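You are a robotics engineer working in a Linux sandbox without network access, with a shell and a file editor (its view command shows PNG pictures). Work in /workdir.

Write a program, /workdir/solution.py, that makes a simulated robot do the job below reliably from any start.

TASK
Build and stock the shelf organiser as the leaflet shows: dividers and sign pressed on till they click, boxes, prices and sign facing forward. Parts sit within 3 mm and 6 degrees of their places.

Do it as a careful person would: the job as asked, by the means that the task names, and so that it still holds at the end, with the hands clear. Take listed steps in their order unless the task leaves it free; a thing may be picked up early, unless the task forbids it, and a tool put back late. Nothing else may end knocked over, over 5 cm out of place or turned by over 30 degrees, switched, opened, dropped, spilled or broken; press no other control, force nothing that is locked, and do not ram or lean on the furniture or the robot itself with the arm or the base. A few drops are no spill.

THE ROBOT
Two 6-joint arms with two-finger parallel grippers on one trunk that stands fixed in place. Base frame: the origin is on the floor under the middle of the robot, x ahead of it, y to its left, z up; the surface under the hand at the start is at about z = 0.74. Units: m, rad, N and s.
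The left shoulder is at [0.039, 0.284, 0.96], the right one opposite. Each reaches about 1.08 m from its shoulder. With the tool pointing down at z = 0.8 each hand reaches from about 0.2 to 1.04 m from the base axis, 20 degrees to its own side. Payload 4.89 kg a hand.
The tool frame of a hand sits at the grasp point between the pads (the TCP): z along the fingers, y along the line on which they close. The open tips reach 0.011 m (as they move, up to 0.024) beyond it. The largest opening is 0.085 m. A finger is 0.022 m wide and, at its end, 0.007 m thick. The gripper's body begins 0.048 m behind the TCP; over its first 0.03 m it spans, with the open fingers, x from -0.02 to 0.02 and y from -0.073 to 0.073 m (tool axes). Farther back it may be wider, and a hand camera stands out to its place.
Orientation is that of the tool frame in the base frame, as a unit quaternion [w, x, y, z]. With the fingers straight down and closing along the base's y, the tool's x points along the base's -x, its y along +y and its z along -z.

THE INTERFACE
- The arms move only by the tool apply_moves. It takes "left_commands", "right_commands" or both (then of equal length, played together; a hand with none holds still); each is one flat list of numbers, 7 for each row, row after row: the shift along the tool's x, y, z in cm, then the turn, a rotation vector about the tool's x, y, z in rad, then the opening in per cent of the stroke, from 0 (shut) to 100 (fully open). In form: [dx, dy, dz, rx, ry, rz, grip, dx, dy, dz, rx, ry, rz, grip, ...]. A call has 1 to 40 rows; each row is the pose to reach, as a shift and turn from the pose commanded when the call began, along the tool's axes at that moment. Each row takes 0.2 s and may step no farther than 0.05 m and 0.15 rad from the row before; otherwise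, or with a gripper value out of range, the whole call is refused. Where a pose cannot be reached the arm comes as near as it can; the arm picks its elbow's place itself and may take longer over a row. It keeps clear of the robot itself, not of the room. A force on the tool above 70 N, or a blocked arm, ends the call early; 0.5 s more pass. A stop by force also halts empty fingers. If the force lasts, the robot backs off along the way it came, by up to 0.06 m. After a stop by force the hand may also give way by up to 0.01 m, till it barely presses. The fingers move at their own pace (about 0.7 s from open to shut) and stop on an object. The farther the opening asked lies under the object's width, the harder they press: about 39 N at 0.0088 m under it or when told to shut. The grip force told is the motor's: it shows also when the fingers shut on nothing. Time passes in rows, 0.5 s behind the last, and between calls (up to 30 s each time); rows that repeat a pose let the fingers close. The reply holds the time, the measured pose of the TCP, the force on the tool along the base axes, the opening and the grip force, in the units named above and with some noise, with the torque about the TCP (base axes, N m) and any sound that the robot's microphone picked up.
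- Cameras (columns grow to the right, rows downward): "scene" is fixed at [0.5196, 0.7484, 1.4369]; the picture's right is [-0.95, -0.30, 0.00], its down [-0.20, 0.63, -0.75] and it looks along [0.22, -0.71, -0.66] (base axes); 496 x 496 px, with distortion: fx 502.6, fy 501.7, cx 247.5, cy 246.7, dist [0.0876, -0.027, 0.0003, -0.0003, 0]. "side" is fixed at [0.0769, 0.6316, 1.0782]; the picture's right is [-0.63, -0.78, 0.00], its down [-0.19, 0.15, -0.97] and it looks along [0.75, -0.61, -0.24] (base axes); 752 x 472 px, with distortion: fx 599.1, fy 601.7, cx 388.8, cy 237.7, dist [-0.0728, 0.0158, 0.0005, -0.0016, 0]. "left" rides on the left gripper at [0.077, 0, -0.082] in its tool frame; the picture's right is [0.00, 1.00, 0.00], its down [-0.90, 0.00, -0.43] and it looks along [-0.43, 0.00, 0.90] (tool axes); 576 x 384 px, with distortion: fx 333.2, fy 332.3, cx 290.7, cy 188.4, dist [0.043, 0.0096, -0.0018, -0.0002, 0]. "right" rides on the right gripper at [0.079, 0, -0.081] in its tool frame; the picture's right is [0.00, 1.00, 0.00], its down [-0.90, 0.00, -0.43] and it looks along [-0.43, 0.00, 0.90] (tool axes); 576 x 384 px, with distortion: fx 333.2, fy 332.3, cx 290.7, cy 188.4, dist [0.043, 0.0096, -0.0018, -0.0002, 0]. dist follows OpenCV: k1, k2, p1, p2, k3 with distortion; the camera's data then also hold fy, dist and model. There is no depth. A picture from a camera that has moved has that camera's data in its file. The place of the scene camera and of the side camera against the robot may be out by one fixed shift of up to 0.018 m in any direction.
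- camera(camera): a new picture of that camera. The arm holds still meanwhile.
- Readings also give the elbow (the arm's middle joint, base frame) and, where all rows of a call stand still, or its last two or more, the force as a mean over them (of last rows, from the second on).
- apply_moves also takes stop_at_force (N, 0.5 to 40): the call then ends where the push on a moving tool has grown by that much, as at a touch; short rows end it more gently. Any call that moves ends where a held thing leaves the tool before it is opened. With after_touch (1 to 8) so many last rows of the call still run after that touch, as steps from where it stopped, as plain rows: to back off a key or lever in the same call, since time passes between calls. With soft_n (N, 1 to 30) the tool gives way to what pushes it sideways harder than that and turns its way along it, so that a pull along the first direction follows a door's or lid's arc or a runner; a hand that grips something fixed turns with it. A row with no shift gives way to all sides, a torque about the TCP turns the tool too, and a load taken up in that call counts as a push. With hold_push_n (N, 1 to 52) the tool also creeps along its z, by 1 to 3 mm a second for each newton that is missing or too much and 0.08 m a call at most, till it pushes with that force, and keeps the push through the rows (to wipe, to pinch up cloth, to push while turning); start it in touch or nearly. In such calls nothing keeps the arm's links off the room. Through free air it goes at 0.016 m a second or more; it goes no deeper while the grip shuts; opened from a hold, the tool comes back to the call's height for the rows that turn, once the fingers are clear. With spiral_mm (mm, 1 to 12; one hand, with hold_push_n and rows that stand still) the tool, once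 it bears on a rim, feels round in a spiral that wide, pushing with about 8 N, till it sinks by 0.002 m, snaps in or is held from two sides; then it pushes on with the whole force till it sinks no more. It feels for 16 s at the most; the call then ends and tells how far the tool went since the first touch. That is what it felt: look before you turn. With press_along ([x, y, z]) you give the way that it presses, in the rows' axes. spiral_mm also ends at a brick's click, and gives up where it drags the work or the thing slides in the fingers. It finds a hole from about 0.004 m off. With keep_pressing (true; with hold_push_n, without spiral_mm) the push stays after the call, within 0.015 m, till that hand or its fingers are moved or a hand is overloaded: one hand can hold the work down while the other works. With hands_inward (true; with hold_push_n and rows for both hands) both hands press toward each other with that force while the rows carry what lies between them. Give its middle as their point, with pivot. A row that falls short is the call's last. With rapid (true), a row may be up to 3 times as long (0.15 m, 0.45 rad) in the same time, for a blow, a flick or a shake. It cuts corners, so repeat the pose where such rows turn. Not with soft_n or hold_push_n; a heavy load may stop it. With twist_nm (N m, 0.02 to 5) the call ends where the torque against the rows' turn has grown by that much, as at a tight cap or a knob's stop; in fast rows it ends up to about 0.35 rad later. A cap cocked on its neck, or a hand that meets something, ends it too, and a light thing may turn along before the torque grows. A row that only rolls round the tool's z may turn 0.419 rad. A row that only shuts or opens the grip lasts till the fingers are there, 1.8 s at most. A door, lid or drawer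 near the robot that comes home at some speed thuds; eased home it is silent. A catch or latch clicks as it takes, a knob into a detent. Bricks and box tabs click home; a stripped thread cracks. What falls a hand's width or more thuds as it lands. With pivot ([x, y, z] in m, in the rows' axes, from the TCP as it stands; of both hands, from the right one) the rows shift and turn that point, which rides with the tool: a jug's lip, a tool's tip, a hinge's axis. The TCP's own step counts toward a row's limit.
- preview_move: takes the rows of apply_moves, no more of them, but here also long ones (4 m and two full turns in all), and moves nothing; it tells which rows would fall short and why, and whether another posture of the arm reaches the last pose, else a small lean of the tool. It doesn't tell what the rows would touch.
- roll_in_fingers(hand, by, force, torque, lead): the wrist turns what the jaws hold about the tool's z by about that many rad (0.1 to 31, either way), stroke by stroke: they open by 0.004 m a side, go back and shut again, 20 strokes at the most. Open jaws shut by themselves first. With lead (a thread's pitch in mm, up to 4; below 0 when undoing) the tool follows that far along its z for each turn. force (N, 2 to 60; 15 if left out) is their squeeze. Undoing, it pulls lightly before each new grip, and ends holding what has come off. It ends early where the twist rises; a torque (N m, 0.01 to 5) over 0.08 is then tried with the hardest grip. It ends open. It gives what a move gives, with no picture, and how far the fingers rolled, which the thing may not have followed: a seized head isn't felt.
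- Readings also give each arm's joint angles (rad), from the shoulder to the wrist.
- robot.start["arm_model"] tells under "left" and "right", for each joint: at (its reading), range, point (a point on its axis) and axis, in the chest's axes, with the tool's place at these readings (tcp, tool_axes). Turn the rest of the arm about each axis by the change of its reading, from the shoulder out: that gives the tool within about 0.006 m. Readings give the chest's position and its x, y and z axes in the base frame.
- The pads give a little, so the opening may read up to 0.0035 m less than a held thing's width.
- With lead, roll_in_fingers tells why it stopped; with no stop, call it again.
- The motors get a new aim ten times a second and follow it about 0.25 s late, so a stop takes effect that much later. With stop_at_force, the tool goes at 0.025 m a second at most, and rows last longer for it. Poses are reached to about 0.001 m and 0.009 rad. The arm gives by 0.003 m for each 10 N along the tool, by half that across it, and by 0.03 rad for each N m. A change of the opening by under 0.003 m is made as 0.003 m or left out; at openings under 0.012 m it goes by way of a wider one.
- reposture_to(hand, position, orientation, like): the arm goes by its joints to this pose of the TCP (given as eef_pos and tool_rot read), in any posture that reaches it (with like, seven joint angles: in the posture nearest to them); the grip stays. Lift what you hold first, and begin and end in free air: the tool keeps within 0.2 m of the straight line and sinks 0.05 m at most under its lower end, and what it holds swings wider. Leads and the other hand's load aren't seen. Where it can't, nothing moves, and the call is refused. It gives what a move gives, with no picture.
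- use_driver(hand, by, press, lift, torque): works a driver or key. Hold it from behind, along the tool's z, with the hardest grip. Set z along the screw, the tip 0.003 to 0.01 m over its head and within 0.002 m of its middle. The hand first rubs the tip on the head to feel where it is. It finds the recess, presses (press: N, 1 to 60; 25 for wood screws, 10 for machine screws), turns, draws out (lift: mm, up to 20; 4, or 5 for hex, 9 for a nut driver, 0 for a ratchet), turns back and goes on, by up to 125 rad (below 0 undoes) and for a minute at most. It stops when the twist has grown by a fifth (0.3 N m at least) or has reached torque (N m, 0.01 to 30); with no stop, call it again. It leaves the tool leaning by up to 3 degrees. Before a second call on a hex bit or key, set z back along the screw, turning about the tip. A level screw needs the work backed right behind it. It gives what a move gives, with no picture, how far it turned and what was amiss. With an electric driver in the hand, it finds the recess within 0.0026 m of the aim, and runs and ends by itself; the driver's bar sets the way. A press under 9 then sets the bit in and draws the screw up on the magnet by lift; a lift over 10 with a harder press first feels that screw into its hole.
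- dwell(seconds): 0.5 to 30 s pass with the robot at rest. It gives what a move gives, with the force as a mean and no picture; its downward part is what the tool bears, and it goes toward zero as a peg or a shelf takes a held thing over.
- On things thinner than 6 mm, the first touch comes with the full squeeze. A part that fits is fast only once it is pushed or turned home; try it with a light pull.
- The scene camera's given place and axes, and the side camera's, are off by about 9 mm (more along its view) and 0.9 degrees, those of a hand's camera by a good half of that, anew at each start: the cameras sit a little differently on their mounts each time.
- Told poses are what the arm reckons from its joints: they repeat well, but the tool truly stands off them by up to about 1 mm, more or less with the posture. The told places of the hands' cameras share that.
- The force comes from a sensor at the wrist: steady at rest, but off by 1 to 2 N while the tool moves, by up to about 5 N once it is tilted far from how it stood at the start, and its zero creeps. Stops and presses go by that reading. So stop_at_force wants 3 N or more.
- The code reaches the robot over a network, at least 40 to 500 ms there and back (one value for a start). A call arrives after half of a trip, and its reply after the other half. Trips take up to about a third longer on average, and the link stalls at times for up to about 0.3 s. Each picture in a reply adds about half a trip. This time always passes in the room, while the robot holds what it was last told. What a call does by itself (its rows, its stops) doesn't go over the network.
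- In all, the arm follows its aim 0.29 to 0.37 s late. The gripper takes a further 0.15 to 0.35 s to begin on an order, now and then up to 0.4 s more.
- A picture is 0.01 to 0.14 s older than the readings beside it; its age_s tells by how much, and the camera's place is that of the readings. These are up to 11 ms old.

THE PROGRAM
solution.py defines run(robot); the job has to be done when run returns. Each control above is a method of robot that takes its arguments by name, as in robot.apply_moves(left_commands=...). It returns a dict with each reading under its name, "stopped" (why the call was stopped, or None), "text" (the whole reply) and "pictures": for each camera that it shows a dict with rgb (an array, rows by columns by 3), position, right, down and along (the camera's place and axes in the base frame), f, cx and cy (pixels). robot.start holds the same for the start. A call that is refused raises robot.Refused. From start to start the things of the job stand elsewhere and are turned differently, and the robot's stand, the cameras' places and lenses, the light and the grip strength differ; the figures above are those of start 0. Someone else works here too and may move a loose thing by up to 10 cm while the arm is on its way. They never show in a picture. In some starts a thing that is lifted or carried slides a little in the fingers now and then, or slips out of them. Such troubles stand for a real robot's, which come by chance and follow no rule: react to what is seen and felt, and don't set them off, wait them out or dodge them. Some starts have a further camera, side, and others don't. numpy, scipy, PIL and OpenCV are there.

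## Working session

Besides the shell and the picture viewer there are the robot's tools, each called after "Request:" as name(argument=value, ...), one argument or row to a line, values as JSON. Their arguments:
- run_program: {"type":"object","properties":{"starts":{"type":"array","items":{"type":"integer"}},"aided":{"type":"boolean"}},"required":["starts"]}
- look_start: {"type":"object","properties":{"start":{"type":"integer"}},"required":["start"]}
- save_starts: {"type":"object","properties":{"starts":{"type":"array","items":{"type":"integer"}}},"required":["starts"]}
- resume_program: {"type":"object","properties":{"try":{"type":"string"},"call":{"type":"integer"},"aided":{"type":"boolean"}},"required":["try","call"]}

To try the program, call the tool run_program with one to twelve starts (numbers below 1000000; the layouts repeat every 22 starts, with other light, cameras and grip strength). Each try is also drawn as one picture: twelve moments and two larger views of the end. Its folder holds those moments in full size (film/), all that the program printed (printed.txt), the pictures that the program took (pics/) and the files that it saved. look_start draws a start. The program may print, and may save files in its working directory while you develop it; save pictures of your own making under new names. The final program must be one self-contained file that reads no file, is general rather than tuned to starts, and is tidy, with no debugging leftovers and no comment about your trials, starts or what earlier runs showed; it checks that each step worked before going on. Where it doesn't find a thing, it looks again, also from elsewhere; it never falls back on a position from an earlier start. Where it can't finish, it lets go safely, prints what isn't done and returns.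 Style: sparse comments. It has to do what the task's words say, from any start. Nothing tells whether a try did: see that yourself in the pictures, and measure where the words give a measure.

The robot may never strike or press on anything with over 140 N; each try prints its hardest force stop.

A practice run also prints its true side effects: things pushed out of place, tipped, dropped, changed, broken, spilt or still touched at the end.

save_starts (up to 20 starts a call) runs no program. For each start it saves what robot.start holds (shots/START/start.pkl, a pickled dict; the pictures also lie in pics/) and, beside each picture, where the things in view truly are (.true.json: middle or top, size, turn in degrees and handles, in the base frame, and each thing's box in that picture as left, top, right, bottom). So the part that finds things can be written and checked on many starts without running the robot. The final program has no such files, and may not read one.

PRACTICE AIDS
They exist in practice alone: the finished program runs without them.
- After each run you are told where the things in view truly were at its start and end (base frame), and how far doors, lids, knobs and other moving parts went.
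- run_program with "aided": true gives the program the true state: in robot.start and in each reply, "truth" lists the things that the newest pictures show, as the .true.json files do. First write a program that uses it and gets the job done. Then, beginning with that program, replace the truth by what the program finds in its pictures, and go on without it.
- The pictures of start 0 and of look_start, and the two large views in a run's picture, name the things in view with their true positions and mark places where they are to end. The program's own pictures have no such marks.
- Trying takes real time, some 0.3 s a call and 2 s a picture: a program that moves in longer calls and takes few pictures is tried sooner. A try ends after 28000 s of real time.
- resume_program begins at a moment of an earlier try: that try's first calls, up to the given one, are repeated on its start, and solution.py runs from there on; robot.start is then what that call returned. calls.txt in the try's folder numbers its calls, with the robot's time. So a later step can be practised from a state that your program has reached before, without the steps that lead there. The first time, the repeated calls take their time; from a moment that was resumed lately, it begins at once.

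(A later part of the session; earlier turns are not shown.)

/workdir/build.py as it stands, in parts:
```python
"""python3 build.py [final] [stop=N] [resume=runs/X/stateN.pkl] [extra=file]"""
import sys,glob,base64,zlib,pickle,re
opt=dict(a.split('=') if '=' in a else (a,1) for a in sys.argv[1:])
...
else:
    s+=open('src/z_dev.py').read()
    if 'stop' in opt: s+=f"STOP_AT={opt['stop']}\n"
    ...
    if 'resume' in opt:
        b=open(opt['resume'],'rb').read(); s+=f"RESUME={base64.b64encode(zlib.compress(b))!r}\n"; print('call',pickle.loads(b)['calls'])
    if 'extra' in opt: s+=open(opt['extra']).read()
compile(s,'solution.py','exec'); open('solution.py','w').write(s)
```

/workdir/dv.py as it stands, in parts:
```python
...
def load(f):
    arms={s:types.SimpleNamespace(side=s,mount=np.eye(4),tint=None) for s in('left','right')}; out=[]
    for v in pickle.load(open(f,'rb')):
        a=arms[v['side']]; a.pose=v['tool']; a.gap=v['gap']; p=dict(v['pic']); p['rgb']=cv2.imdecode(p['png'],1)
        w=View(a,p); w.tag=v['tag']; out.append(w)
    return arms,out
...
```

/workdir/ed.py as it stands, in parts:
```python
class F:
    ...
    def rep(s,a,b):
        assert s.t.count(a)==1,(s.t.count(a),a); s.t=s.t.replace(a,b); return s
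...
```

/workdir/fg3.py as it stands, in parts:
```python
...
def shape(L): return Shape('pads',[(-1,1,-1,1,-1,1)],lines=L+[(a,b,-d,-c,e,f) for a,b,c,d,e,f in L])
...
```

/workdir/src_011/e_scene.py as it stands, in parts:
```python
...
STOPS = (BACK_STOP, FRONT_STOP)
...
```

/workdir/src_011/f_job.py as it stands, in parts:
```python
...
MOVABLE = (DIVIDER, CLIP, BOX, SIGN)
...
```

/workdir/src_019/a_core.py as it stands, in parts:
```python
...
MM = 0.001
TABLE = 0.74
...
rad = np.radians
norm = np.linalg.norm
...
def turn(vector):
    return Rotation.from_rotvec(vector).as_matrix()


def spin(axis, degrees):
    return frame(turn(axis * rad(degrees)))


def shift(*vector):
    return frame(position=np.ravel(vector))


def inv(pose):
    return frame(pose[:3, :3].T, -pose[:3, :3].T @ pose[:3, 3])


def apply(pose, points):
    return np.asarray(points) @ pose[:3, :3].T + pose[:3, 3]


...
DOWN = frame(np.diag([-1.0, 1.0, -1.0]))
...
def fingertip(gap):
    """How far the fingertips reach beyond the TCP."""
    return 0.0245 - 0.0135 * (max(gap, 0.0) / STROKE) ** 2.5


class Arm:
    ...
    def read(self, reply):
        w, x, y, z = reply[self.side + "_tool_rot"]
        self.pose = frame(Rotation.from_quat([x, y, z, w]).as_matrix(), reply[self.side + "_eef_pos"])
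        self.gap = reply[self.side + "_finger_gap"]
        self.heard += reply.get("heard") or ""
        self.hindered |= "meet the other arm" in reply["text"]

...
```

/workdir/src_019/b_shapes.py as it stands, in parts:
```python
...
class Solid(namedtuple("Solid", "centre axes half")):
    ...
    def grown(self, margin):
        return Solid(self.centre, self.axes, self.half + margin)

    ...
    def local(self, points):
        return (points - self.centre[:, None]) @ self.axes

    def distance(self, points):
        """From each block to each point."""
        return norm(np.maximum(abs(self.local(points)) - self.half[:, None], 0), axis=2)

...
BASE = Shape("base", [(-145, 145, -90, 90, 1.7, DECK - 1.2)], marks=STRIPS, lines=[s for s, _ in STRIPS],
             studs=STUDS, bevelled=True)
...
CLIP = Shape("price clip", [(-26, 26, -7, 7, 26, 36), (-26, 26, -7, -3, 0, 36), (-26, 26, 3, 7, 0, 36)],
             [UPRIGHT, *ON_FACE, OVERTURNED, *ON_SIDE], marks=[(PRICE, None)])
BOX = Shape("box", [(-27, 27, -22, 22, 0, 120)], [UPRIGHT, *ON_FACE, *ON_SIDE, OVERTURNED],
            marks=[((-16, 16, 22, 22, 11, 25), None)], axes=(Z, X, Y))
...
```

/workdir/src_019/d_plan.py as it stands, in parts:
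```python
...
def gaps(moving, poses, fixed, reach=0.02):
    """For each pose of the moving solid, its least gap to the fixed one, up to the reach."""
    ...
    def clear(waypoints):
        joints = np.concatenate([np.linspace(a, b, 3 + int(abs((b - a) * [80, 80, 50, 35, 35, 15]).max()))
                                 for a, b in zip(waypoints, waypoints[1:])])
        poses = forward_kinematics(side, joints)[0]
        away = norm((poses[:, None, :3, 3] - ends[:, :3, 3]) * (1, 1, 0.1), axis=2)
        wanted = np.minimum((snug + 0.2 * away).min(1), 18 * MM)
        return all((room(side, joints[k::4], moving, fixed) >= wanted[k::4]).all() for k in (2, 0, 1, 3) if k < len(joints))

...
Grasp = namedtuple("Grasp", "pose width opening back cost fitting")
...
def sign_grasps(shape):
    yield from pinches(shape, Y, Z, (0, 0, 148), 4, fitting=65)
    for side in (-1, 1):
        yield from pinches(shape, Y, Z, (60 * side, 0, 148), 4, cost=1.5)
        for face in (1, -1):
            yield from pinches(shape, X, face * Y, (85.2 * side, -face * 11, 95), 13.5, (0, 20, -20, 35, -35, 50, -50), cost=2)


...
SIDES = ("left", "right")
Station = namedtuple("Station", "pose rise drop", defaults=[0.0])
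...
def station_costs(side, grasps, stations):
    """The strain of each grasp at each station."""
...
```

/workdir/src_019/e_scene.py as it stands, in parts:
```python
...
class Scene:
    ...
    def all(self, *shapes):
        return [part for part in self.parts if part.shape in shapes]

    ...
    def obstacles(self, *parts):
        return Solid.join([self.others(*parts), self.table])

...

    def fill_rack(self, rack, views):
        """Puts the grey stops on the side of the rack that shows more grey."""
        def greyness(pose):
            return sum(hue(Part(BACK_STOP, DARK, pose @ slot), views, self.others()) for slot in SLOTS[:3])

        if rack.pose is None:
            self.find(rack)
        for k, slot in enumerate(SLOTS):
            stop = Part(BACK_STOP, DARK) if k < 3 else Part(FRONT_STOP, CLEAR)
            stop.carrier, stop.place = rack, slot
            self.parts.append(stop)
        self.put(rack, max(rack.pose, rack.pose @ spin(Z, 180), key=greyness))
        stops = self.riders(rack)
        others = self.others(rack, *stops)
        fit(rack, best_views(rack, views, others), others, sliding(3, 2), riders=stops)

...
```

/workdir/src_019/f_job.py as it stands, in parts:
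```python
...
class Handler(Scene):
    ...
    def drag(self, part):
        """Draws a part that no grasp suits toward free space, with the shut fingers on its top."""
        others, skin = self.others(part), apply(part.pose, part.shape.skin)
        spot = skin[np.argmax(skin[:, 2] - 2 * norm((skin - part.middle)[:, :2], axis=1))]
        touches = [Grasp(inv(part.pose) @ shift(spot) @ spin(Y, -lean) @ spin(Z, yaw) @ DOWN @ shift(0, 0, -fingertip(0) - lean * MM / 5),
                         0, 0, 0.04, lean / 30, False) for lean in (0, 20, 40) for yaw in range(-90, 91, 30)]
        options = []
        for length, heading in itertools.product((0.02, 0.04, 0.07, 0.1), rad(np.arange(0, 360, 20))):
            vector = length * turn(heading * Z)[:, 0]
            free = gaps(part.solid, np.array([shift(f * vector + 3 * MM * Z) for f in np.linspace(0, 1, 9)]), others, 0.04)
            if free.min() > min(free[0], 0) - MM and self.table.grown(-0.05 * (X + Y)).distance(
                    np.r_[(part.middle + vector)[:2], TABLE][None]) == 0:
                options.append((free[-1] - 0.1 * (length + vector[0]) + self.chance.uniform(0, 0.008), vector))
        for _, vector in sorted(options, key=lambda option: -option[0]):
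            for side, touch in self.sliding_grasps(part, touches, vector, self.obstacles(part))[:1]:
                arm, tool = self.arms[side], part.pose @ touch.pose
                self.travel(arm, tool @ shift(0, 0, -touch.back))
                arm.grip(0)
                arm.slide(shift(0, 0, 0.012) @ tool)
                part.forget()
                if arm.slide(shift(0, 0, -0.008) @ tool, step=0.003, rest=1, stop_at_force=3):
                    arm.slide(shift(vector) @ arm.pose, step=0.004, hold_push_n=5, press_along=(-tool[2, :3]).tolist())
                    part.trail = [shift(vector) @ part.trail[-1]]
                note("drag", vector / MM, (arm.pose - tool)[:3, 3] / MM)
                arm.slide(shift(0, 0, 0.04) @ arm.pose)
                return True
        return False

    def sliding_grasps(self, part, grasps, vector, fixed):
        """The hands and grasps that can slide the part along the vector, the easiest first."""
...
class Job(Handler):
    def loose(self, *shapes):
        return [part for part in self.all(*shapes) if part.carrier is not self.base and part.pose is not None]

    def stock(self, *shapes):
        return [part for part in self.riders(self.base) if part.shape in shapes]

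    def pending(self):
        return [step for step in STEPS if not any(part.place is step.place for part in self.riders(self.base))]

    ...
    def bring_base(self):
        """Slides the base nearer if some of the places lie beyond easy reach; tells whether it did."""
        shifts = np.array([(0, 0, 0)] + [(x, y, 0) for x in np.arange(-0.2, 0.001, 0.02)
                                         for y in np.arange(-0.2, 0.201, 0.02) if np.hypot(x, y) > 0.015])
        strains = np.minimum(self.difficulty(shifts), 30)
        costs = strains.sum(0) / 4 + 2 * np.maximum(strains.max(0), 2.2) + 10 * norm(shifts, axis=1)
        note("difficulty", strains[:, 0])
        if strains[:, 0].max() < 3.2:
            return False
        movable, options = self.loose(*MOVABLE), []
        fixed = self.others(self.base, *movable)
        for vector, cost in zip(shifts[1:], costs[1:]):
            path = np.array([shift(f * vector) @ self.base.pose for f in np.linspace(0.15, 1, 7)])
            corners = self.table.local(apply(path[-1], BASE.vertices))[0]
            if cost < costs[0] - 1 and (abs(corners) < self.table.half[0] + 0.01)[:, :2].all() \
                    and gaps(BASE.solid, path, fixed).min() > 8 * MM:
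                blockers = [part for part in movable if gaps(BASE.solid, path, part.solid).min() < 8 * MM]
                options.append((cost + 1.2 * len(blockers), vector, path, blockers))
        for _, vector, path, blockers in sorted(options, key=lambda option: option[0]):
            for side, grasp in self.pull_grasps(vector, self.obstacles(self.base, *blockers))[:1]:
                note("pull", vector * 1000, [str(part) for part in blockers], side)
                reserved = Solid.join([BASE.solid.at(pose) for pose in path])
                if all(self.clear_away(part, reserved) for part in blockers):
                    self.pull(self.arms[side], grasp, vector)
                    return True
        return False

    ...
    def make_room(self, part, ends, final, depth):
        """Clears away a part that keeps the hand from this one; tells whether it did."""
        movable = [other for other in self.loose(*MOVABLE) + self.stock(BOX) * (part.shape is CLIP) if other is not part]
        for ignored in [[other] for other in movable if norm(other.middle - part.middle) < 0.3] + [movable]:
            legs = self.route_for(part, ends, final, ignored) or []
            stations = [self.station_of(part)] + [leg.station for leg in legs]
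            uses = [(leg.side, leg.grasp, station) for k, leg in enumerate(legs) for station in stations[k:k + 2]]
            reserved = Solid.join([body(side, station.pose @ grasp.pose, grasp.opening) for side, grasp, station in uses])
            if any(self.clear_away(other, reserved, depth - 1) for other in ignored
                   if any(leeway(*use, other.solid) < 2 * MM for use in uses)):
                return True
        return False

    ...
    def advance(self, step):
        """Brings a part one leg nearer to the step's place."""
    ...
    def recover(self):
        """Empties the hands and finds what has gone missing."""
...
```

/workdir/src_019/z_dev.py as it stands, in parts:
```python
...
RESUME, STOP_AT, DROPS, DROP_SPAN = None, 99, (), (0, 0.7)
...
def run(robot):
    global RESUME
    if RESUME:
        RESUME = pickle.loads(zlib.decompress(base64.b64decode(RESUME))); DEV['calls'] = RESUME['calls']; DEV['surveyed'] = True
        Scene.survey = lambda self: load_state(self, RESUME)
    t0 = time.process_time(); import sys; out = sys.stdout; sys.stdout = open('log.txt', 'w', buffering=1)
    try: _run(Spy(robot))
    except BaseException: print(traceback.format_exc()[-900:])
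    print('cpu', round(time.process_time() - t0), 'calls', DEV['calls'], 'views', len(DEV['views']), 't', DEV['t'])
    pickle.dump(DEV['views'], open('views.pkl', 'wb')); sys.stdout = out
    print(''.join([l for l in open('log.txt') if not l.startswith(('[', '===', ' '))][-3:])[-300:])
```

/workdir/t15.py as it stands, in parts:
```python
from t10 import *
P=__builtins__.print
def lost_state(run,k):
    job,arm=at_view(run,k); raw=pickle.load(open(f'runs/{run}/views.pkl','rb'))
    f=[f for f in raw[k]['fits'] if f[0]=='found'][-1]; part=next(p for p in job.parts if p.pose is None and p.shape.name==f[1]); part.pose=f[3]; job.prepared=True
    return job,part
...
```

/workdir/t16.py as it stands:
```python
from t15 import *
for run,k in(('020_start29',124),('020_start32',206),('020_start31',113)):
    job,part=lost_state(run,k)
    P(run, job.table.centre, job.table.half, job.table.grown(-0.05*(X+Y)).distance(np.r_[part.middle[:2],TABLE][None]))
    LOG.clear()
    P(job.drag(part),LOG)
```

```bash
cd /workdir; sed -n 270,530p src/c_vision.py; sed -i 's/^P=__builtins__.print/import builtins; P=builtins.print/' t15.py; python3 t16.py
```

```text
def marking(part, views, others):
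    """Above zero where the marks show, below zero where they should and do not."""
    total = 0
    for points, normal, colour in part.shape.marks:
        sights = [apply(inv(part.pose), view.camera[:3, 3]) - points.mean(0) for view in views]
        square = [view for view, sight in zip(views, sights) if sight @ normal > 0.25 * norm(sight)]
        hits, count = tally(part, points, colour or part.colour, square, others)
        total += (hits if colour else count - hits) - 0.4 * count
    return total


def turned(part, degrees):
    return part.at(shift(part.middle) @ spin(Z, degrees) @ shift(-part.middle) @ part.pose)


def flipped(part):
    """The poses that only the part's marks tell apart."""
    standing = part.pose[2, 2] > 0.9 and not (part.unsure or part.trail)
    return [part.at(part.pose @ flip) for flip in part.shape.flips[:2 if standing else None]]


def facing(part, views, others):
    """Turns the part the way that its marks say; tells how clearly they do."""
    ranked = sorted(((marking(rival, views, others), rival) for rival in flipped(part)), key=lambda entry: -entry[0])
    part.pose = ranked[0][1].pose
    return ranked[0][0] - ranked[1][0]


def pad_view(arm, views):
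    """Sets the camera's place by the open finger pads, which stand still in its views; gives that picture."""
    still = copy.copy(views[0])
    still.image, still.fingers = np.median([view.image for view in views], 0), NOTHING
    guesses = [Part(OPEN_PADS, DARK, shift(depth * MM * still.told[:3, 2]) @ still.tool) for depth in range(-30, 31, 6)]
    for pads in guesses:
        fit(pads, [still], NOTHING, np.array([14 * MM, 14 * MM, 4 * MM, 0, 0, 0]), still.told)
        fit(pads, [still], NOTHING, np.array([2 * MM, 2 * MM, 2 * MM, 0, 0, rad(1.5)]), still.told)
    pads = max(guesses, key=lambda guess: support(guess, [still], NOTHING))
    if support(pads, [still], NOTHING) < 0.6:
        return []
    arm.mount = inv(still.told) @ still.tool @ inv(pads.pose) @ still.camera
    return [still]


def calibrate(arm, base, views, stills):
    """Finds how the hand's camera sits on its mount, together with the base's pose."""
    spread = np.r_[[0.01] * 6, sliding(20, 5)]
    for width in (20, 16, 12, 8, 6, 4, 3, 2, 2):
        pivot = shift(base.middle)
        rows = [(np.c_[-far.jacobian(far.view.camera), far.jacobian(pivot)], *far.nearest(width))
                for far in outlines([base], views, NOTHING)]
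        for still in stills:
            pads = Outline(Part(OPEN_PADS, DARK, still.tool), still, NOTHING)
            offset, weight = pads.nearest(4)
            rows.append((np.c_[-pads.jacobian(still.camera), np.zeros((len(pads), 6))], offset, 30 * weight))
        step = robust_step(*map(np.concatenate, zip(*rows)), width, spread, 0)
        arm.mount = arm.mount @ twist(step[:6])
        base.pose = pivot @ twist(step[6:]) @ inv(pivot) @ base.pose
    return support(base, views, NOTHING)


# ---------------------------------------------------------------- finding parts

SURE, PLAUSIBLE = 0.78, 0.55


def evidence(views, colour, masks, corner, cell, size, heights):
    """For each height, the share of the views that see the colour at each cell."""
    total = np.zeros((len(heights), size[1], size[0], 2), np.float32)
    for view, mask in zip(views, masks):
        image = np.dstack([(view.colours & colour > 0) * mask, mask]).astype(np.float32)
        for level, height in zip(total, heights):
            level += view.from_above(image, corner, cell, size, height)
    return total[..., 0] / (total[..., 1] + 0.3)


def proposals(part, rest, views, masks, area, count):
    """Resting poses where the part's colour fills its shape and not the space round it."""
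    shape = part.shape
    if shape in FOOTPRINTS and rest is shape.rests[0]:
        return [pose @ rest for pose in proposals(Part(FOOTPRINTS[shape], part.colour), UPRIGHT, views, masks, area, count)]
    cell = float(np.clip(shape.radius / 18, 3 * MM, 8 * MM))
    corner = np.array(area[0]) - shape.radius
    size = ((np.array(area[1]) + shape.radius - corner) / cell).astype(int)
    top = np.ptp(apply(rest, shape.vertices)[:, 2])
    heights = TABLE + np.r_[np.array([0.1, 0.4, 0.7, 0.97]) * top, top + 3 * cell]
    levels = evidence(views, part.colour, masks, corner, cell, size, heights) ** 2
    span = int(shape.radius / cell) + 5
    steps = np.arange(-span, span + 1) * cell
    points = np.stack(np.meshgrid(heights, steps, steps, indexing="ij")[::-1], -1)
    best, yaws = np.full(size[::-1], -1.0), np.zeros(size[::-1])
    headings = {SIGN: (-180, 180), FOOTPRINTS[LEAFLET]: (-120, -59)}.get(shape, (-180, 0))
    for yaw in rad(np.arange(*headings, 6)):
        gaps = shape.solid.at(shape.resting(rest, 0, 0, yaw)).distance(points.reshape(-1, 3)).min(0)
        body, halo = gaps < cell / 2, (gaps > 1.5 * cell) & (gaps < 4 * cell)
        kernels = (body / body.sum() - halo / halo.sum()).reshape(points.shape[:3]).astype(np.float32)
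        score = sum(cv2.filter2D(level, -1, kernel, borderType=cv2.BORDER_CONSTANT)
                    for level, kernel in zip(levels, kernels))
        yaws[score > best] = yaw
        best = np.maximum(best, score)
    poses, rim = [], int(shape.radius / cell)
    best[:rim], best[-rim:], best[:, :rim], best[:, -rim:] = -1, -1, -1, -1
    for _ in range(count):
        row, column = np.unravel_index(best.argmax(), best.shape)
        if best[row, column] < 0.08:
            break
        poses.append(shape.resting(rest, *(corner + cell * np.array([column, row])), yaws[row, column]))
        cv2.circle(best, (int(column), int(row)), int(0.4 * shape.radius / cell) + 1, -1, -1)
    return poses


def best_views(part, views, others, count=6):
    def merit(view):
        return sum(map(len, outlines([part], [view], others))) / norm(view.camera[:3, 3] - part.middle)
    return sorted(views, key=merit)[-count:]


def variants(part):
    """The poses that colour alone does not tell apart."""
    if part.shape is LEAFLET:
        return [part.at(part.pose @ shift(0.04 * k, 0, 0)) for k in (0, 1, -1, 2, -2, 3, -3)]
    turns = {BOX: (0, 90, 15, -15, 30, -30, 45, -45, 60, -60, 75, -75), DIVIDER: (0, 180, 10, -10, 170, 190),
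             CLIP: (0, 15, -15), BASE: (0, 180)}
    return [turned(part, degrees) for degrees in turns.get(part.shape, (0,))]


def search(part, views, others, table, area, rests, wanted=1):
    """Up to so many parts like this one fitted within the area, with their scores, the best first."""
    masks = [view.uncovered(others.grown(1.5 * MM)) for view in views]
    if part.colour & (WHITE | DARK):
        masks = [mask * view.over(table) for mask, view in zip(masks, views)]
    reach = sliding(max(8, 0.1 * part.shape.radius / MM), 7)
    found = []
    for rest in rests:
        for pose in proposals(part, rest, views, masks, area, wanted + (7 if part.shape is LEAFLET else 2)):
            if sum(score > SURE for score, _ in found) >= wanted:
                break
            near = best_views(part.at(pose), views, others)
            for guess in variants(part.at(pose)):
                fit(guess, near, others, reach)
                score = likeness(guess, near, others)
                rivals = [entry for entry in found if entry[1].solid.distance(guess.middle[None]).min() < 0.02]
                if all(score > entry[0] for entry in rivals):
                    found = [entry for entry in found if entry not in rivals] + [(score, guess)]
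                if score > SURE or score < 0.1:
                    break
    return sorted(found, key=lambda entry: -entry[0])[:wanted]


class Sketch:
    """The straight edges in a view that none of the known parts accounts for."""

    BINS = 16

    def __init__(self, view, parts):
        self.view, self.eye = view, view.camera[:3, 3]
        red, yellow, light = view.chroma()
        detector = cv2.createLineSegmentDetector()
        found = [detector.detect(np.uint8(np.clip(128 + gain * (channel - np.median(channel)), 0, 255)))[0]
                 for channel, gain in ((light, 90), (yellow, 250), (red, 200))]
        strokes = np.concatenate([np.zeros((0, 1, 4))] + [lines for lines in found if lines is not None]).reshape(-1, 2, 2)
        strokes = strokes[norm(strokes[:, 1] - strokes[:, 0], axis=1) > 9]
        known = [np.stack([o.pixels - 4 * o.along, o.pixels + 4 * o.along], 1) for o in outlines(parts, [view], NOTHING)]
        dots = np.linspace(strokes[:, 0], strokes[:, 1], 7)
        explained = self.read(self.nearness(np.concatenate([strokes[:0], *known])), dots, strokes[:, 1] - strokes[:, 0])
        unprinted = view.uncovered(solid_of(part for part in parts if part.shape is LEAFLET))
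        bare = self.read(unprinted[None].repeat(self.BINS, 0), dots, X[:2])
        self.strokes = strokes[(explained.mean(0) < 0.5) & (bare.mean(0) > 0.6)]
        self.near = self.nearness(self.strokes)
        self.rays = np.dstack([self.strokes, np.ones((len(self.strokes), 2))]) @ np.linalg.inv(view.matrix[:, :3]).T

    def heading(self, ways):
        return np.rint(np.arctan2(ways[..., 1], ways[..., 0]) / np.pi * self.BINS).astype(int) % self.BINS

    def nearness(self, strokes):
        """For each heading and pixel, how near a stroke of about that heading passes."""
        blank = np.ones((self.BINS, *self.view.inside.shape), np.uint8)
        for (a, b), heading in zip(strokes.round().astype(int).tolist(), self.heading(strokes[:, 1] - strokes[:, 0])):
            for k in (-1, 0, 1):
                cv2.line(blank[(heading + k) % self.BINS], a, b, 0)
        return np.array([np.exp(-(cv2.distanceTransform(sheet, cv2.DIST_L2, 3).clip(0, 20) / 2.5) ** 2) for sheet in blank])

    def read(self, sheets, pixels, ways):
        columns, rows = np.moveaxis(np.rint(pixels.clip(0, np.array(sheets.shape[:0:-1]) - 1)).astype(int), -1, 0)
        return sheets[self.heading(ways), rows, columns]

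    def backing(self, points, ways):
        pixels = self.view.project(points)[0]
        return self.read(self.near, pixels, self.view.project(points + MM * ways)[0] - pixels)


def edges_in_space(sketches, target, others, longest, count=40):
    """The straight edges near the target on which the sketches agree best."""
    edges = []
    for a, b in itertools.permutations(sketches, 2):
        planes = np.cross(b.rays[:, 0], b.rays[:, 1])
        depths = (planes @ (b.eye - a.eye)) / (a.rays @ planes.T + 1e-12)
        ends = (a.eye + a.rays[:, :, None] * depths[..., None]).swapaxes(1, 2).reshape(-1, 2, 3)
        length = norm(ends[:, 1] - ends[:, 0], axis=1)
        within = (abs(ends - np.r_[target[:2], TABLE + 0.1]) < (0.25, 0.25, 0.1)).all((1, 2))
        edges.append(ends[within & (length > 0.02) & (length < 1.1 * longest)])
    edges = np.concatenate(edges)
    ways, dots = edges[:, 1] - edges[:, 0], np.linspace(edges[:, 0], edges[:, 1], 6)
    length = norm(ways, axis=1)
    merit = np.mean([sketch.backing(dots, ways / length[:, None]) for sketch in sketches], (0, 1)) * length ** 0.3
    best = []
    for edge in edges[np.argsort(-merit)[:20 * count]]:
        printed = (others.distance(edge) < MM).any(0).all()
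        if not printed and all(min(abs(edge - other).max(), abs(edge[::-1] - other).max()) > 4 * MM for other in best):
            best.append(edge)
    return best[:count]


def along(edge):
    """A pose at the edge's start whose x runs along it."""
    return frame(Rotation.align_vectors([edge[1] - edge[0]], [X])[0].as_matrix(), edge[0])


def trace(part, views, parts, target):
    """Fits a part that lies near the target in any attitude: its score and the part."""
    shape, others, sketches = part.shape, solid_of(parts), [Sketch(view, parts) for view in views]
    ribs = [(norm(b - a), inv(along((a, b)))) for corners in shape.solid.corners()
            for (a, p), (b, q) in itertools.permutations(zip(corners, CORNERS), 2) if (p != q).sum() == 1]
    rolls = np.array([spin(X, degrees) for degrees in range(0, 360, 10)])
    chosen = np.random.default_rng(0).permutation(len(shape.edges))[:50]
    guesses = []
    for edge in edges_in_space(sketches, target, others, shape.size.max()):
        fitting = [rib for length, rib in ribs if 0.5 < norm(edge[1] - edge[0]) / length < 1.3]
        for pivot in (along(edge), along(edge[::-1])) if fitting else ():
            poses = (pivot @ rolls @ np.array(fitting)[:, None]).reshape(-1, 4, 4)
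            lowest = (poses[:, 2, :3] @ shape.vertices.T).min(1) + poses[:, 2, 3] - TABLE
            poses = poses[(lowest > -0.006) & (lowest < 0.13)]
            if len(poses):
                turns = poses[:, :3, :3].swapaxes(1, 2)
                points, ways = shape.edges[chosen] @ turns + poses[:, None, :3, 3], shape.ways[chosen] @ turns
                merit = np.mean([sketch.backing(points, ways) for sketch in sketches], (0, 2))
                guesses.append((merit.max(), part.at(poses[merit.argmax()]), pivot))
    found = [(0, None)]
    for _, guess, pivot in sorted(guesses, key=lambda entry: -entry[0])[:12]:
        fit(guess, views, others, np.r_[5 * MM, 2 * MM, 2 * MM, rad([7, 3, 3])], pivot)
        fit(guess, views, others, np.r_[[2 * MM] * 3, rad([2, 2, 2])])
        lowest = apply(guess.pose, shape.vertices)[:, 2].min()
        afloat = min(lowest - TABLE, gaps(guess.solid, UPRIGHT[None], others)[0]) > 5 * MM
        found.append((likeness(guess, views, others) * (0.6 if afloat else 1), guess))
    return max(found, key=lambda entry: entry[0])


def find_table(views):
    corner, cell = np.array([0.3, -1.2]), 0.006
    masks = [view.uncovered(NOTHING) for view in views]
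    level = evidence(views, TAN, masks, corner, cell, (250, 400), [TABLE])[0]
    tan = cv2.morphologyEx((level > 0.4).astype(np.uint8), cv2.MORPH_OPEN, np.ones((3, 3)))
    patches = [patch for patch in cv2.findContours(tan, cv2.RETR_EXTERNAL, cv2.CHAIN_APPROX_SIMPLE)[0]
               if cv2.contourArea(patch) * cell ** 2 > 0.01]
    if not patches:
        raise Trouble("the table is not in sight")
    centre, size, angle = cv2.minAreaRect(np.concatenate(patches))
    return Solid(np.r_[corner + cell * np.array(centre), TABLE - 0.02][None], spin(Z, angle)[None, :3, :3],
                 np.r_[cell * np.array(size) / 2, 0.02][None])
020_start29 [[0.96  0.048 0.72 ]] [[0.648 0.36  0.02 ]] [[0.]]
False []
020_start32 [[0.96  0.051 0.72 ]] [[0.651 0.36  0.02 ]] [[0.]]
False []
020_start31 [[ 0.948 -0.048  0.72 ]] [[0.654 0.372 0.02 ]] [[0.]]
False []
```

```bash
cd /workdir; cat > t16.py <<'EOF'
from t15 import *
for run,k in(('020_start29',124),('020_start32',206),('020_start31',113)):
    job,part=lost_state(run,k); self=job
    others, skin = self.others(part), apply(part.pose, part.shape.skin)
    spot = skin[np.argmax(skin[:, 2] - 2 * norm((skin - part.middle)[:, :2], axis=1))]
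    touches = [Grasp(inv(part.pose) @ shift(spot) @ spin(Y, -lean) @ spin(Z, yaw) @ DOWN @ shift(0, 0, -fingertip(0) - lean * MM / 5),
                         0, 0, 0.04, lean / 30, False) for lean in (0, 20, 40) for yaw in range(-90, 91, 30)]
    P(run,part.middle,spot)
    for length, heading in itertools.product((0.02, 0.04,), rad(np.arange(0, 360, 40))):
        vector = length * turn(heading * Z)[:, 0]
        free = gaps(part.solid, np.array([shift(f * vector + 3 * MM * Z) for f in np.linspace(0, 1, 9)]), others, 0.04)
        stations = [Station(shift(f * vector) @ part.pose, 0 * Z) for f in (0, 0.5, 1)]
        P(length,round(np.degrees(heading)),(free[[0,-1]]*1e3).round(1),round(free.min()*1e3,1),self.table.grown(-0.05 * (X + Y)).distance(np.r_[(part.middle + vector)[:2], TABLE][None]),[station_costs(s,touches,stations).max(1).min().round(1) for s in SIDES], len(self.sliding_grasps(part, touches, vector, self.obstacles(part))))
EOF
python3 t16.py
```

```text
020_start29 [0.8062 0.2588 0.7632] [0.8066 0.2587 0.7654]
0.02 0 [1.7 3.2] 1.7 [[0.]] [np.float64(0.0), np.float64(inf)] 17
0.02 40 [1.7 6.3] 1.7 [[0.]] [np.float64(0.0), np.float64(inf)] 18
0.02 80 [1.7 3.9] 1.7 [[0.]] [np.float64(0.0), np.float64(inf)] 18
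0.02 120 [1.7 1.6] 1.6 [[0.]] [np.float64(0.0), np.float64(1.3)] 22
0.02 160 [1.7 0.7] 0.7 [[0.]] [np.float64(0.0), np.float64(1.0)] 22
0.02 200 [ 1.7 -6.6] -6.6 [[0.]] [np.float64(0.0), np.float64(1.0)] 17
0.02 240 [ 1.7 -9.4] -9.4 [[0.]] [np.float64(0.0), np.float64(1.0)] 9
0.02 280 [ 1.7 -9.7] -9.7 [[0.]] [np.float64(0.0), np.float64(1.0)] 11
0.02 320 [ 1.7 -9.5] -9.5 [[0.]] [np.float64(0.0), np.float64(1.0)] 12
0.04 0 [1.7 4.8] 1.7 [[0.]] [np.float64(0.0), np.float64(inf)] 15
0.04 40 [1.7 8.3] 1.7 [[0.]] [np.float64(0.0), np.float64(inf)] 18
0.04 80 [1.7 3.5] 1.7 [[0.]] [np.float64(0.0), np.float64(inf)] 18
0.04 120 [ 1.7 -1.1] -1.1 [[0.]] [np.float64(0.0), np.float64(inf)] 18
0.04 160 [ 1.7 -3. ] -3.0 [[0.]] [np.float64(0.0), np.float64(1.0)] 22
0.04 200 [  1.7 -13.8] -13.8 [[0.]] [np.float64(0.0), np.float64(1.0)] 8
0.04 240 [  1.7 -22.3] -22.3 [[0.]] [np.float64(0.0), np.float64(1.0)] 0
0.04 280 [  1.7 -24. ] -24.0 [[0.]] [np.float64(0.0), np.float64(1.0)] 0
0.04 320 [  1.7 -13.2] -13.2 [[0.]] [np.float64(0.0), np.float64(1.1)] 2
020_start32 [0.8214 0.096  0.7801] [0.8215 0.0985 0.7849]
0.02 0 [  0.2 -18.6] -18.6 [[0.]] [np.float64(0.0), np.float64(0.1)] 12
0.02 40 [  0.2 -12.9] -12.9 [[0.]] [np.float64(0.0), np.float64(0.1)] 9
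0.02 80 [ 0.2 -7.4] -7.4 [[0.]] [np.float64(0.0), np.float64(0.1)] 0
0.02 120 [ 0.2 -6.1] -6.1 [[0.]] [np.float64(0.0), np.float64(0.1)] 0
0.02 160 [0.2 0.3] 0.2 [[0.]] [np.float64(0.0), np.float64(0.1)] 25
0.02 200 [ 0.2 -6.2] -6.2 [[0.]] [np.float64(0.0), np.float64(0.1)] 33
0.02 240 [  0.2 -10.6] -10.6 [[0.]] [np.float64(0.0), np.float64(0.1)] 31
0.02 280 [  0.2 -11.6] -11.6 [[0.]] [np.float64(0.0), np.float64(0.1)] 31
0.02 320 [  0.2 -13.6] -13.6 [[0.]] [np.float64(0.0), np.float64(0.1)] 21
0.04 0 [  0.2 -38.6] -38.6 [[0.]] [np.float64(0.0), np.float64(0.2)] 0
0.04 40 [  0.2 -27.2] -27.2 [[0.]] [np.float64(0.0), np.float64(0.4)] 0
0.04 80 [  0.2 -19.7] -19.7 [[0.]] [np.float64(0.0), np.float64(0.2)] 0
0.04 120 [  0.2 -17.1] -17.1 [[0.]] [np.float64(0.0), np.float64(0.1)] 0
0.04 160 [  0.2 -10.3] -10.3 [[0.]] [np.float64(0.0), np.float64(0.1)] 2
0.04 200 [  0.2 -10.4] -10.5 [[0.]] [np.float64(0.0), np.float64(0.1)] 33
0.04 240 [  0.2 -21.3] -21.3 [[0.]] [np.float64(0.0), np.float64(0.1)] 0
0.04 280 [  0.2 -23.6] -23.6 [[0.]] [np.float64(0.0), np.float64(0.1)] 0
0.04 320 [  0.2 -28.6] -28.6 [[0.]] [np.float64(0.0), np.float64(0.1)] 6
020_start31 [ 0.7791 -0.0324  0.7817] [ 0.7777 -0.0313  0.7868]
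0.02 0 [  1.7 -14.5] -14.5 [[0.]] [np.float64(0.0), np.float64(0.0)] 0
0.02 40 [ 1.7 -3.1] -3.1 [[0.]] [np.float64(0.0), np.float64(0.0)] 18
0.02 80 [ 1.7 -0.3] -0.7 [[0.]] [np.float64(0.0), np.float64(0.0)] 18
0.02 120 [ 1.7 -7.2] -7.2 [[0.]] [np.float64(0.0), np.float64(0.0)] 16
0.02 160 [  1.7 -11.4] -11.4 [[0.]] [np.float64(0.0), np.float64(0.0)] 0
0.02 200 [ 1.7 -7.2] -7.2 [[0.]] [np.float64(0.0), np.float64(0.0)] 0
0.02 240 [ 1.7 -0.5] -0.5 [[0.]] [np.float64(0.0), np.float64(0.0)] 14
0.02 280 [  1.7 -12.8] -12.8 [[0.]] [np.float64(0.0), np.float64(0.0)] 16
0.02 320 [  1.7 -18.3] -18.3 [[0.]] [np.float64(0.0), np.float64(0.0)] 4
0.04 0 [  1.7 -24.5] -24.5 [[0.]] [np.float64(0.1), np.float64(0.0)] 0
0.04 40 [ 1.7 -7.9] -7.9 [[0.]] [np.float64(0.0), np.float64(0.0)] 18
0.04 80 [1.7 5.6] -0.7 [[0.]] [np.float64(0.0), np.float64(0.0)] 18
0.04 120 [ 1.7 -5.7] -10.4 [[0.]] [np.float64(0.0), np.float64(0.0)] 16
0.04 160 [  1.7 -24.1] -24.1 [[0.]] [np.float64(0.0), np.float64(0.0)] 0
0.04 200 [  1.7 -20.8] -20.8 [[0.]] [np.float64(0.0), np.float64(0.0)] 0
0.04 240 [ 1.7 -5.4] -5.4 [[0.]] [np.float64(0.0), np.float64(0.0)] 14
0.04 280 [  1.7 -15.3] -18.6 [[0.]] [np.float64(0.1), np.float64(0.0)] 16
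0.04 320 [  1.7 -23.2] -25.6 [[0.]] [np.float64(0.1), np.float64(0.0)] 0
```

```bash
cd /workdir; ls runs | tr '\n' ' '; echo; for d in runs/01[1-9]_*; do if ! grep -q INJECTED $d/log.txt 2>/dev/null; then echo "$d: $(grep -h 'slipped out' $d/log.txt 2>/dev/null | sed 's/the \(.*\) slipped out.*/\1/' | tr '\n' ',')"; fi; done
```

```text
003_start2 004_start1 005_start1 006_start2 007_start2 008_start14 009_start0 009_start1 009_start10 009_start2 009_start3 009_start4 009_start5 009_start6 009_start7 009_start8 009_start9 010_start2 011_start11 011_start14 011_start16 011_start2 012_start12 012_start13 012_start15 012_start17 013_start12 013_start13 013_start15 013_start17 014_start18 015_start18 016_start0 016_start1 016_start19 016_start20 016_start21 016_start3 017_start1 018_start1 019_start23 019_start26 019_start27 019_start28 020_start29 020_start30 020_start31 020_start32 
runs/011_start11: divider,front stop,    raise Lost(f"{self.held},<run_path>.Lost: front stop,
runs/011_start14: 
runs/011_start16: 
runs/011_start2: 
runs/012_start12: 
runs/012_start13: 
runs/012_start15: 
runs/012_start17: 
runs/013_start12: 
runs/013_start13: 
runs/013_start15: pink price clip,
runs/013_start17: 
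runs/016_start0: divider,front stop,teal box,teal box,
runs/016_start1: divider,teal price clip,teal price clip,pink box,pink box,
runs/016_start19: divider,divider,divider,pink box,sign,
runs/016_start20: divider,orange box,
runs/016_start21: 
runs/016_start3: divider,divider,front stop,front stop,teal box,sign,
runs/017_start1: 
runs/018_start1: 
runs/019_start23: 
runs/019_start26: pink box,
runs/019_start27: 
runs/019_start28: divider,
```

```bash
cd /workdir; python3 lg.py '020_start29' 150 | grep -v '??' | tail -32; grep -c Refused runs/020_*/log.txt; head -5 runs/020_start29/calls.txt
```

```text
s6 [545 1267s] found v124 v125 v126 back stop [0.806 0.259 0.763] [ 0.04  0.98 -0.18] 0.91
s6 no back stop can be brought to its place; trying again
s6 [552 1285s] found v127 v128 v129 back stop [0.806 0.259 0.763] [ 0.04  0.98 -0.18] 0.90
s6 no back stop can be brought to its place; trying again
s6 [559 1304s] found v130 v131 v132 back stop [0.806 0.259 0.763] [ 0.04  0.98 -0.18] 0.92
s6 no back stop can be brought to its place; trying again
s6 [566 1322s] found v133 v134 v135 back stop [0.806 0.259 0.763] [ 0.04  0.98 -0.18] 0.91
s6 no back stop can be brought to its place; trying again
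s6 [573 1341s] found v136 v137 v138 back stop [0.806 0.259 0.764] [ 0.04  0.98 -0.18] 0.92
s6 no back stop can be brought to its place; trying again
s6 [580 1360s] found v139 v140 v141 back stop [0.806 0.259 0.763] [ 0.04  0.98 -0.18] 0.91
s6 no back stop can be brought to its place; trying again
s6 [587 1378s] found v142 v143 v144 back stop [0.806 0.259 0.764] [ 0.04  0.98 -0.18] 0.90
s6 no back stop can be brought to its place; trying again
s6 [594 1397s] found v145 v146 v147 back stop [0.806 0.259 0.763] [ 0.04  0.98 -0.18] 0.89
s6 no back stop can be brought to its place; trying again
s6 [601 1415s] found v148 v149 v150 back stop [0.806 0.259 0.763] [ 0.04  0.98 -0.18] 0.91
s6 no back stop can be brought to its place; trying again
s6 [608 1434s] found v151 v152 v153 back stop [0.806 0.259 0.764] [ 0.02  0.98 -0.21] 0.90
s6 no back stop can be brought to its place; trying again
s6 [615 1453s] found v154 v155 v156 back stop [0.806 0.259 0.763] [ 0.04  0.98 -0.18] 0.92
s6 no back stop can be brought to its place; trying again
s6 [622 1471s] found v157 v158 v159 back stop [0.806 0.259 0.764] [ 0.02  0.98 -0.21] 0.92
s6 no back stop can be brought to its place; trying again
s6 [629 1490s] found v160 v161 v162 back stop [0.806 0.259 0.764] [ 0.02  0.98 -0.21] 0.93
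s6 no back stop can be brought to its place; trying again
s6 [636 1509s] found v163 v164 v165 back stop [0.806 0.259 0.764] [ 0.02  0.98 -0.21] 0.91
s6 no back stop can be brought to its place; trying again
s6 Stopped: there is no more headway.
s6 Not in place: back stop, front stop, front stop, front stop, pink price clip, teal price clip, orange price clip, pink box, teal box, orange box, pink
s6 cpu 164 calls 637 views 166 t 1517.2
   err rms true [0.1 0.1 0.5] seen-true [0.4 0.5 0.7] []
runs/020_start29/log.txt:0
runs/020_start30/log.txt:0
runs/020_start31/log.txt:0
runs/020_start32/log.txt:0
1 3.4 s apply_moves
2 7.0 s apply_moves
3 7.2 s camera
4 9.9 s apply_moves
5 10.0 s camera
```

```bash
cd /workdir; cat > tmp/sl.py <<'EOF'
import glob,re
for d in sorted(glob.glob('runs/016_*')+glob.glob('runs/019_*')):
    L=open(d+'/log.txt').read().split('\n'); calls={int(l.split()[0]):float(l.split()[1]) for l in open(d+'/calls.txt') if l[0].isdigit()}
    for i,l in enumerate(L):
        if 'slipped out' in l:
            leg=next(x for x in L[i::-1] if '] leg' in x); grip=next(x for x in L[i::-1] if '] grip' in x); bang=next((x for x in L[i:i-4:-1] if '!!' in x),'')
            f=next((x for x in L[i:] if '] found' in x),''); g=int(re.match(r'\[(\d+)',grip)[1]); b=re.match(r'\[(\d+)',bang)
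            b=int(b[1]) if b else g
            print(d[5:],re.sub(r'.*leg (.*?\]).*',r'\1',leg),'calls',b-g,'dt %.1f'%(calls.get(b,0)-calls.get(g,0)),'->',re.sub(r'.*?(\[-?0.*)',r'\1',f[10:]))
EOF
python3 tmp/sl.py
```

```text
016_start0 divider [0.931 0.275 0.75 ] calls 2 dt 3.5 -> [0.953 0.278 0.75 ] [-0.  1. -0.] 0.87
016_start0 front stop [0.745 0.305 0.776] calls 2 dt 5.2 -> [0.846 0.154 0.745] [0.02 1.   0.05] 0.73
016_start0 teal box [ 0.875 -0.65   0.8  ] calls 2 dt 6.2 -> [-0.05  1.    0.  ] 0.90
016_start0 teal box [ 0.871 -0.388  0.761] calls 2 dt 4.8 -> [-0.  1. -0.] 0.94
016_start1 divider [0.874 0.551 0.764] calls 2 dt 4.6 -> [0.892 0.514 0.764] [ 0. -0.  1.] 0.84
016_start1 teal price clip [ 0.65  -0.125  0.758] calls 2 dt 4.1 -> [-0.  0.  1.] 0.86
016_start1 teal price clip [ 0.681 -0.073  0.758] calls 2 dt 3.8 -> [-0.  0.  1.] 0.91
016_start1 pink box [ 0.895 -0.465  0.8  ] calls 2 dt 5.2 -> ] found v155 v156 v157 pink box [ 0.845 -0.114  0.767] [-1. -0.  0.] 0.82
016_start1 pink box [ 0.847 -0.113  0.767] calls 3 dt 10.6 -> ] found v160 v161 v162 pink box [ 0.753 -0.094  0.767] [-1. -0. -0.] 0.83
016_start19 divider [0.849 0.201 0.764] calls 2 dt 3.8 -> [0.814 0.025 0.761] [0. 1. 0.] 0.91
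016_start19 divider [0.814 0.025 0.761] calls 2 dt 2.7 -> [0.829 0.019 0.761] [-0.  1.  0.] 0.81
016_start19 divider [0.817 0.462 0.75 ] calls 1 dt 1.3 -> [0.816 0.462 0.75 ] [ 0.  1. -0.] 0.83
016_start19 pink box [ 0.689 -0.154  0.8  ] calls 2 dt 2.6 -> [0. 0. 1.] 0.90
016_start19 sign [ 0.849 -0.425  0.83 ] calls 2 dt 4.6 -> ] found v204 v205 v206 sign [ 0.897 -0.291  0.835] [ 0.07 -0.01  1.  ] 0.84
016_start20 divider [0.874 0.4   0.764] calls 2 dt 3.9 -> [0.836 0.346 0.764] [0. 0. 1.] 0.87
016_start20 orange box [ 0.719 -0.051  0.8  ] calls 2 dt 4.2 -> [0. 0. 1.] 0.92
016_start3 divider [0.961 0.61  0.75 ] calls 2 dt 2.9 -> [0.962 0.588 0.75 ] [-0.  1.  0.] 0.82
016_start3 divider [0.875 0.575 0.75 ] calls 2 dt 3.7 -> [0.845 0.561 0.75 ] [-0.  1.  0.] 0.82
016_start3 front stop [0.733 0.446 0.776] calls 2 dt 5.9 -> [0.748 0.448 0.783] [-0.02  0.75  0.67] 0.76
016_start3 front stop [0.685 0.435 0.776] calls 2 dt 5.1 -> [0.725 0.398 0.764] [-0.    1.    0.03] 0.88
016_start3 teal box [ 0.912 -0.223  0.8  ] calls 2 dt 4.3 -> [-0. -0.  1.] 0.92
016_start3 sign [ 1.02  -0.086  0.83 ] calls 2 dt 5.3 -> [0. 0. 1.] 0.88
019_start26 pink box [ 0.65  -0.298  0.8  ] calls 2 dt 3.7 -> [-0.  0.  1.] 0.74
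019_start28 divider [0.897 0.265 0.764] calls 2 dt 2.8 -> [0.901 0.264 0.764] [-0.  0.  1.] 0.87
```

```bash
cd /workdir; cat > tmp/e.py <<'EOF'
from ed import *
with F('src/f_job.py') as f:
    f.rep('''            if free.min() > min(free[0], 0) - MM and self.table.grown(-0.05 * (X + Y)).distance(
                    np.r_[(part.middle + vector)[:2], TABLE][None]) == 0:
''','''            if free.min() > min(free[0], 0) - MM and self.inset(part.middle + vector) > min(self.inset(part.middle), 0.05):
''')
    f.rep('''            corners = self.table.local(apply(path[-1], BASE.vertices))[0]
            if cost < costs[0] - 1 and (abs(corners) < self.table.half[0] + 0.01)[:, :2].all() \\
                    and gaps(BASE.solid, path, fixed).min() > 8 * MM:
''','''            if (cost < costs[0] - 1 and self.inset(apply(path[-1], BASE.vertices)) > -0.01
                    and gaps(BASE.solid, path, fixed).min() > 8 * MM):
''')
    f.rep('''        movable = [other for other in self.loose(*MOVABLE) + self.stock(BOX) * (part.shape is CLIP) if other is not part]
''','''        movable = self.loose(*MOVABLE) + self.stock(BOX) * (part.shape is CLIP)
        if part.shape in STOPS and part.carrier is None:
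            movable += self.loose(*STOPS)
        movable = [other for other in movable if other is not part]
''')
with F('src/e_scene.py') as f:
    f.rep('''    def fill_rack(self''','''    def inset(self, points):
        """How far the points keep within the table's edges."""
        return (self.table.half[0] - abs(self.table.local(points)[0]))[:, :2].min()

    def fill_rack(self''')
with F('src/d_plan.py') as f:
    f.rep('''(85.2 * side, -face * 11, 95), 13.5,''','''(85.2 * side, -face * 8.5, 60), 13.5,''')
with F('src/z_dev.py') as f:
    f.rep('''RESUME = pickle.loads(zlib.decompress(base64.b64decode(RESUME))); ''','''RESUME = min(pickle.loads(zlib.decompress(base64.b64decode(RESUME))), key=lambda st: sum(norm(st['arms'][s][3][:3, 3] - robot.start[s + '_eef_pos']) for s in SIDES)); ''')
with F('build.py') as f:
    f.rep('''        b=open(opt['resume'],'rb').read(); s+=f"RESUME={base64.b64encode(zlib.compress(b))!r}\\n"; print('call',pickle.loads(b)['calls'])''',
'''        sts=[]
        for item in opt['resume'].split(','):
            if ':' in item:
                run,k=item.split(':'); st=pickle.load(open(f'runs/{run}/views.pkl','rb'))[int(k)]['state']
                st=dict(st,prepared=True,calls=[int(l.split()[0]) for l in open(f'runs/{run}/calls.txt') if 'camera' in l][int(k)])
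            else: st=pickle.load(open(item,'rb'))
            sts.append(st); print(item,'call',st['calls'])
        s+=f"RESUME={base64.b64encode(zlib.compress(pickle.dumps(sts)))!r}\\n"''')
EOF
PYTHONPATH=. python3 tmp/e.py
cat > t16.py <<'EOF'
from t15 import *
for run,k in eval(sys.argv[1]):
    job,part=lost_state(run,k); LOG.clear(); t0=time.time()
    G['note']=lambda tag,*a:(LOG.append(f'drag{a[0].round()}') if tag=='drag' else nt(tag,*a))
    n=len(job.pending())
    try:
        for _ in range(8):
            job.recover(); job.advance(job.pending()[0])
            if len(job.pending())<n: break
    except Exception as e: LOG.append(traceback.format_exc()[-300:])
    P(run,part,round(time.time()-t0),LOG)
EOF
python3 t16.py "[('020_start29',124),('020_start32',206),('020_start31',113),('020_start30',302)]"; cat dv.py | head -20
```

```text
020_start29 back stop 2 ['workdir/t6.py", line 13, in play\n    self.pose=poses[-1]; self.gap=self.opening if self.opening>0 else self.want; self.rows=getattr(self,\'rows\',0)+len(poses)+rest+3.5\n                                                                      ^^^^^^^^^\nAttributeError: \'Arm\' object has no attribute \'want\'\n']
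020_start32 back stop 2 ['workdir/t6.py", line 13, in play\n    self.pose=poses[-1]; self.gap=self.opening if self.opening>0 else self.want; self.rows=getattr(self,\'rows\',0)+len(poses)+rest+3.5\n                                                                      ^^^^^^^^^\nAttributeError: \'Arm\' object has no attribute \'want\'\n']
020_start31 back stop 0 ['ba:l45']
020_start30 sign 3 ['si:r70', 'si:r0']
import glob,pickle,time,sys,types
for f in sorted(glob.glob('src/[a-y]_*.py')): exec(compile(open(f).read(),f,'exec'))
def note(*a): pass
from mont import mont
from lay import truth
def load(f):
    arms={s:types.SimpleNamespace(side=s,mount=np.eye(4),tint=None) for s in('left','right')}; out=[]
    for v in pickle.load(open(f,'rb')):
        a=arms[v['side']]; a.pose=v['tool']; a.gap=v['gap']; p=dict(v['pic']); p['rgb']=cv2.imdecode(p['png'],1)
        w=View(a,p); w.tag=v['tag']; out.append(w)
    return arms,out
def draw(v,parts,sc=1.5,others=None):
    im=cv2.resize(np.uint8(v.image.clip(0,255)[...,::-1]),None,fx=sc,fy=sc,interpolation=cv2.INTER_CUBIC)
    for p in parts:
        o=Outline(p,v,solid_of(parts) if others is None else others)
        for u in o.pixels: cv2.circle(im,tuple(np.round((u+.5)*sc-.5).astype(int)),1 if sc>2 else 0,(0,255,0),-1)
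    return im
PAL={TAN:(120,170,200),WOOD:(20,80,130),ORANGE:(0,140,255),PINK:(200,130,255),RED:(0,0,255),TEAL:(160,160,0),WHITE:(255,255,255),DARK:(60,0,0)}
def classes(v):
    im=np.full(v.image.shape,110,np.uint8)
```

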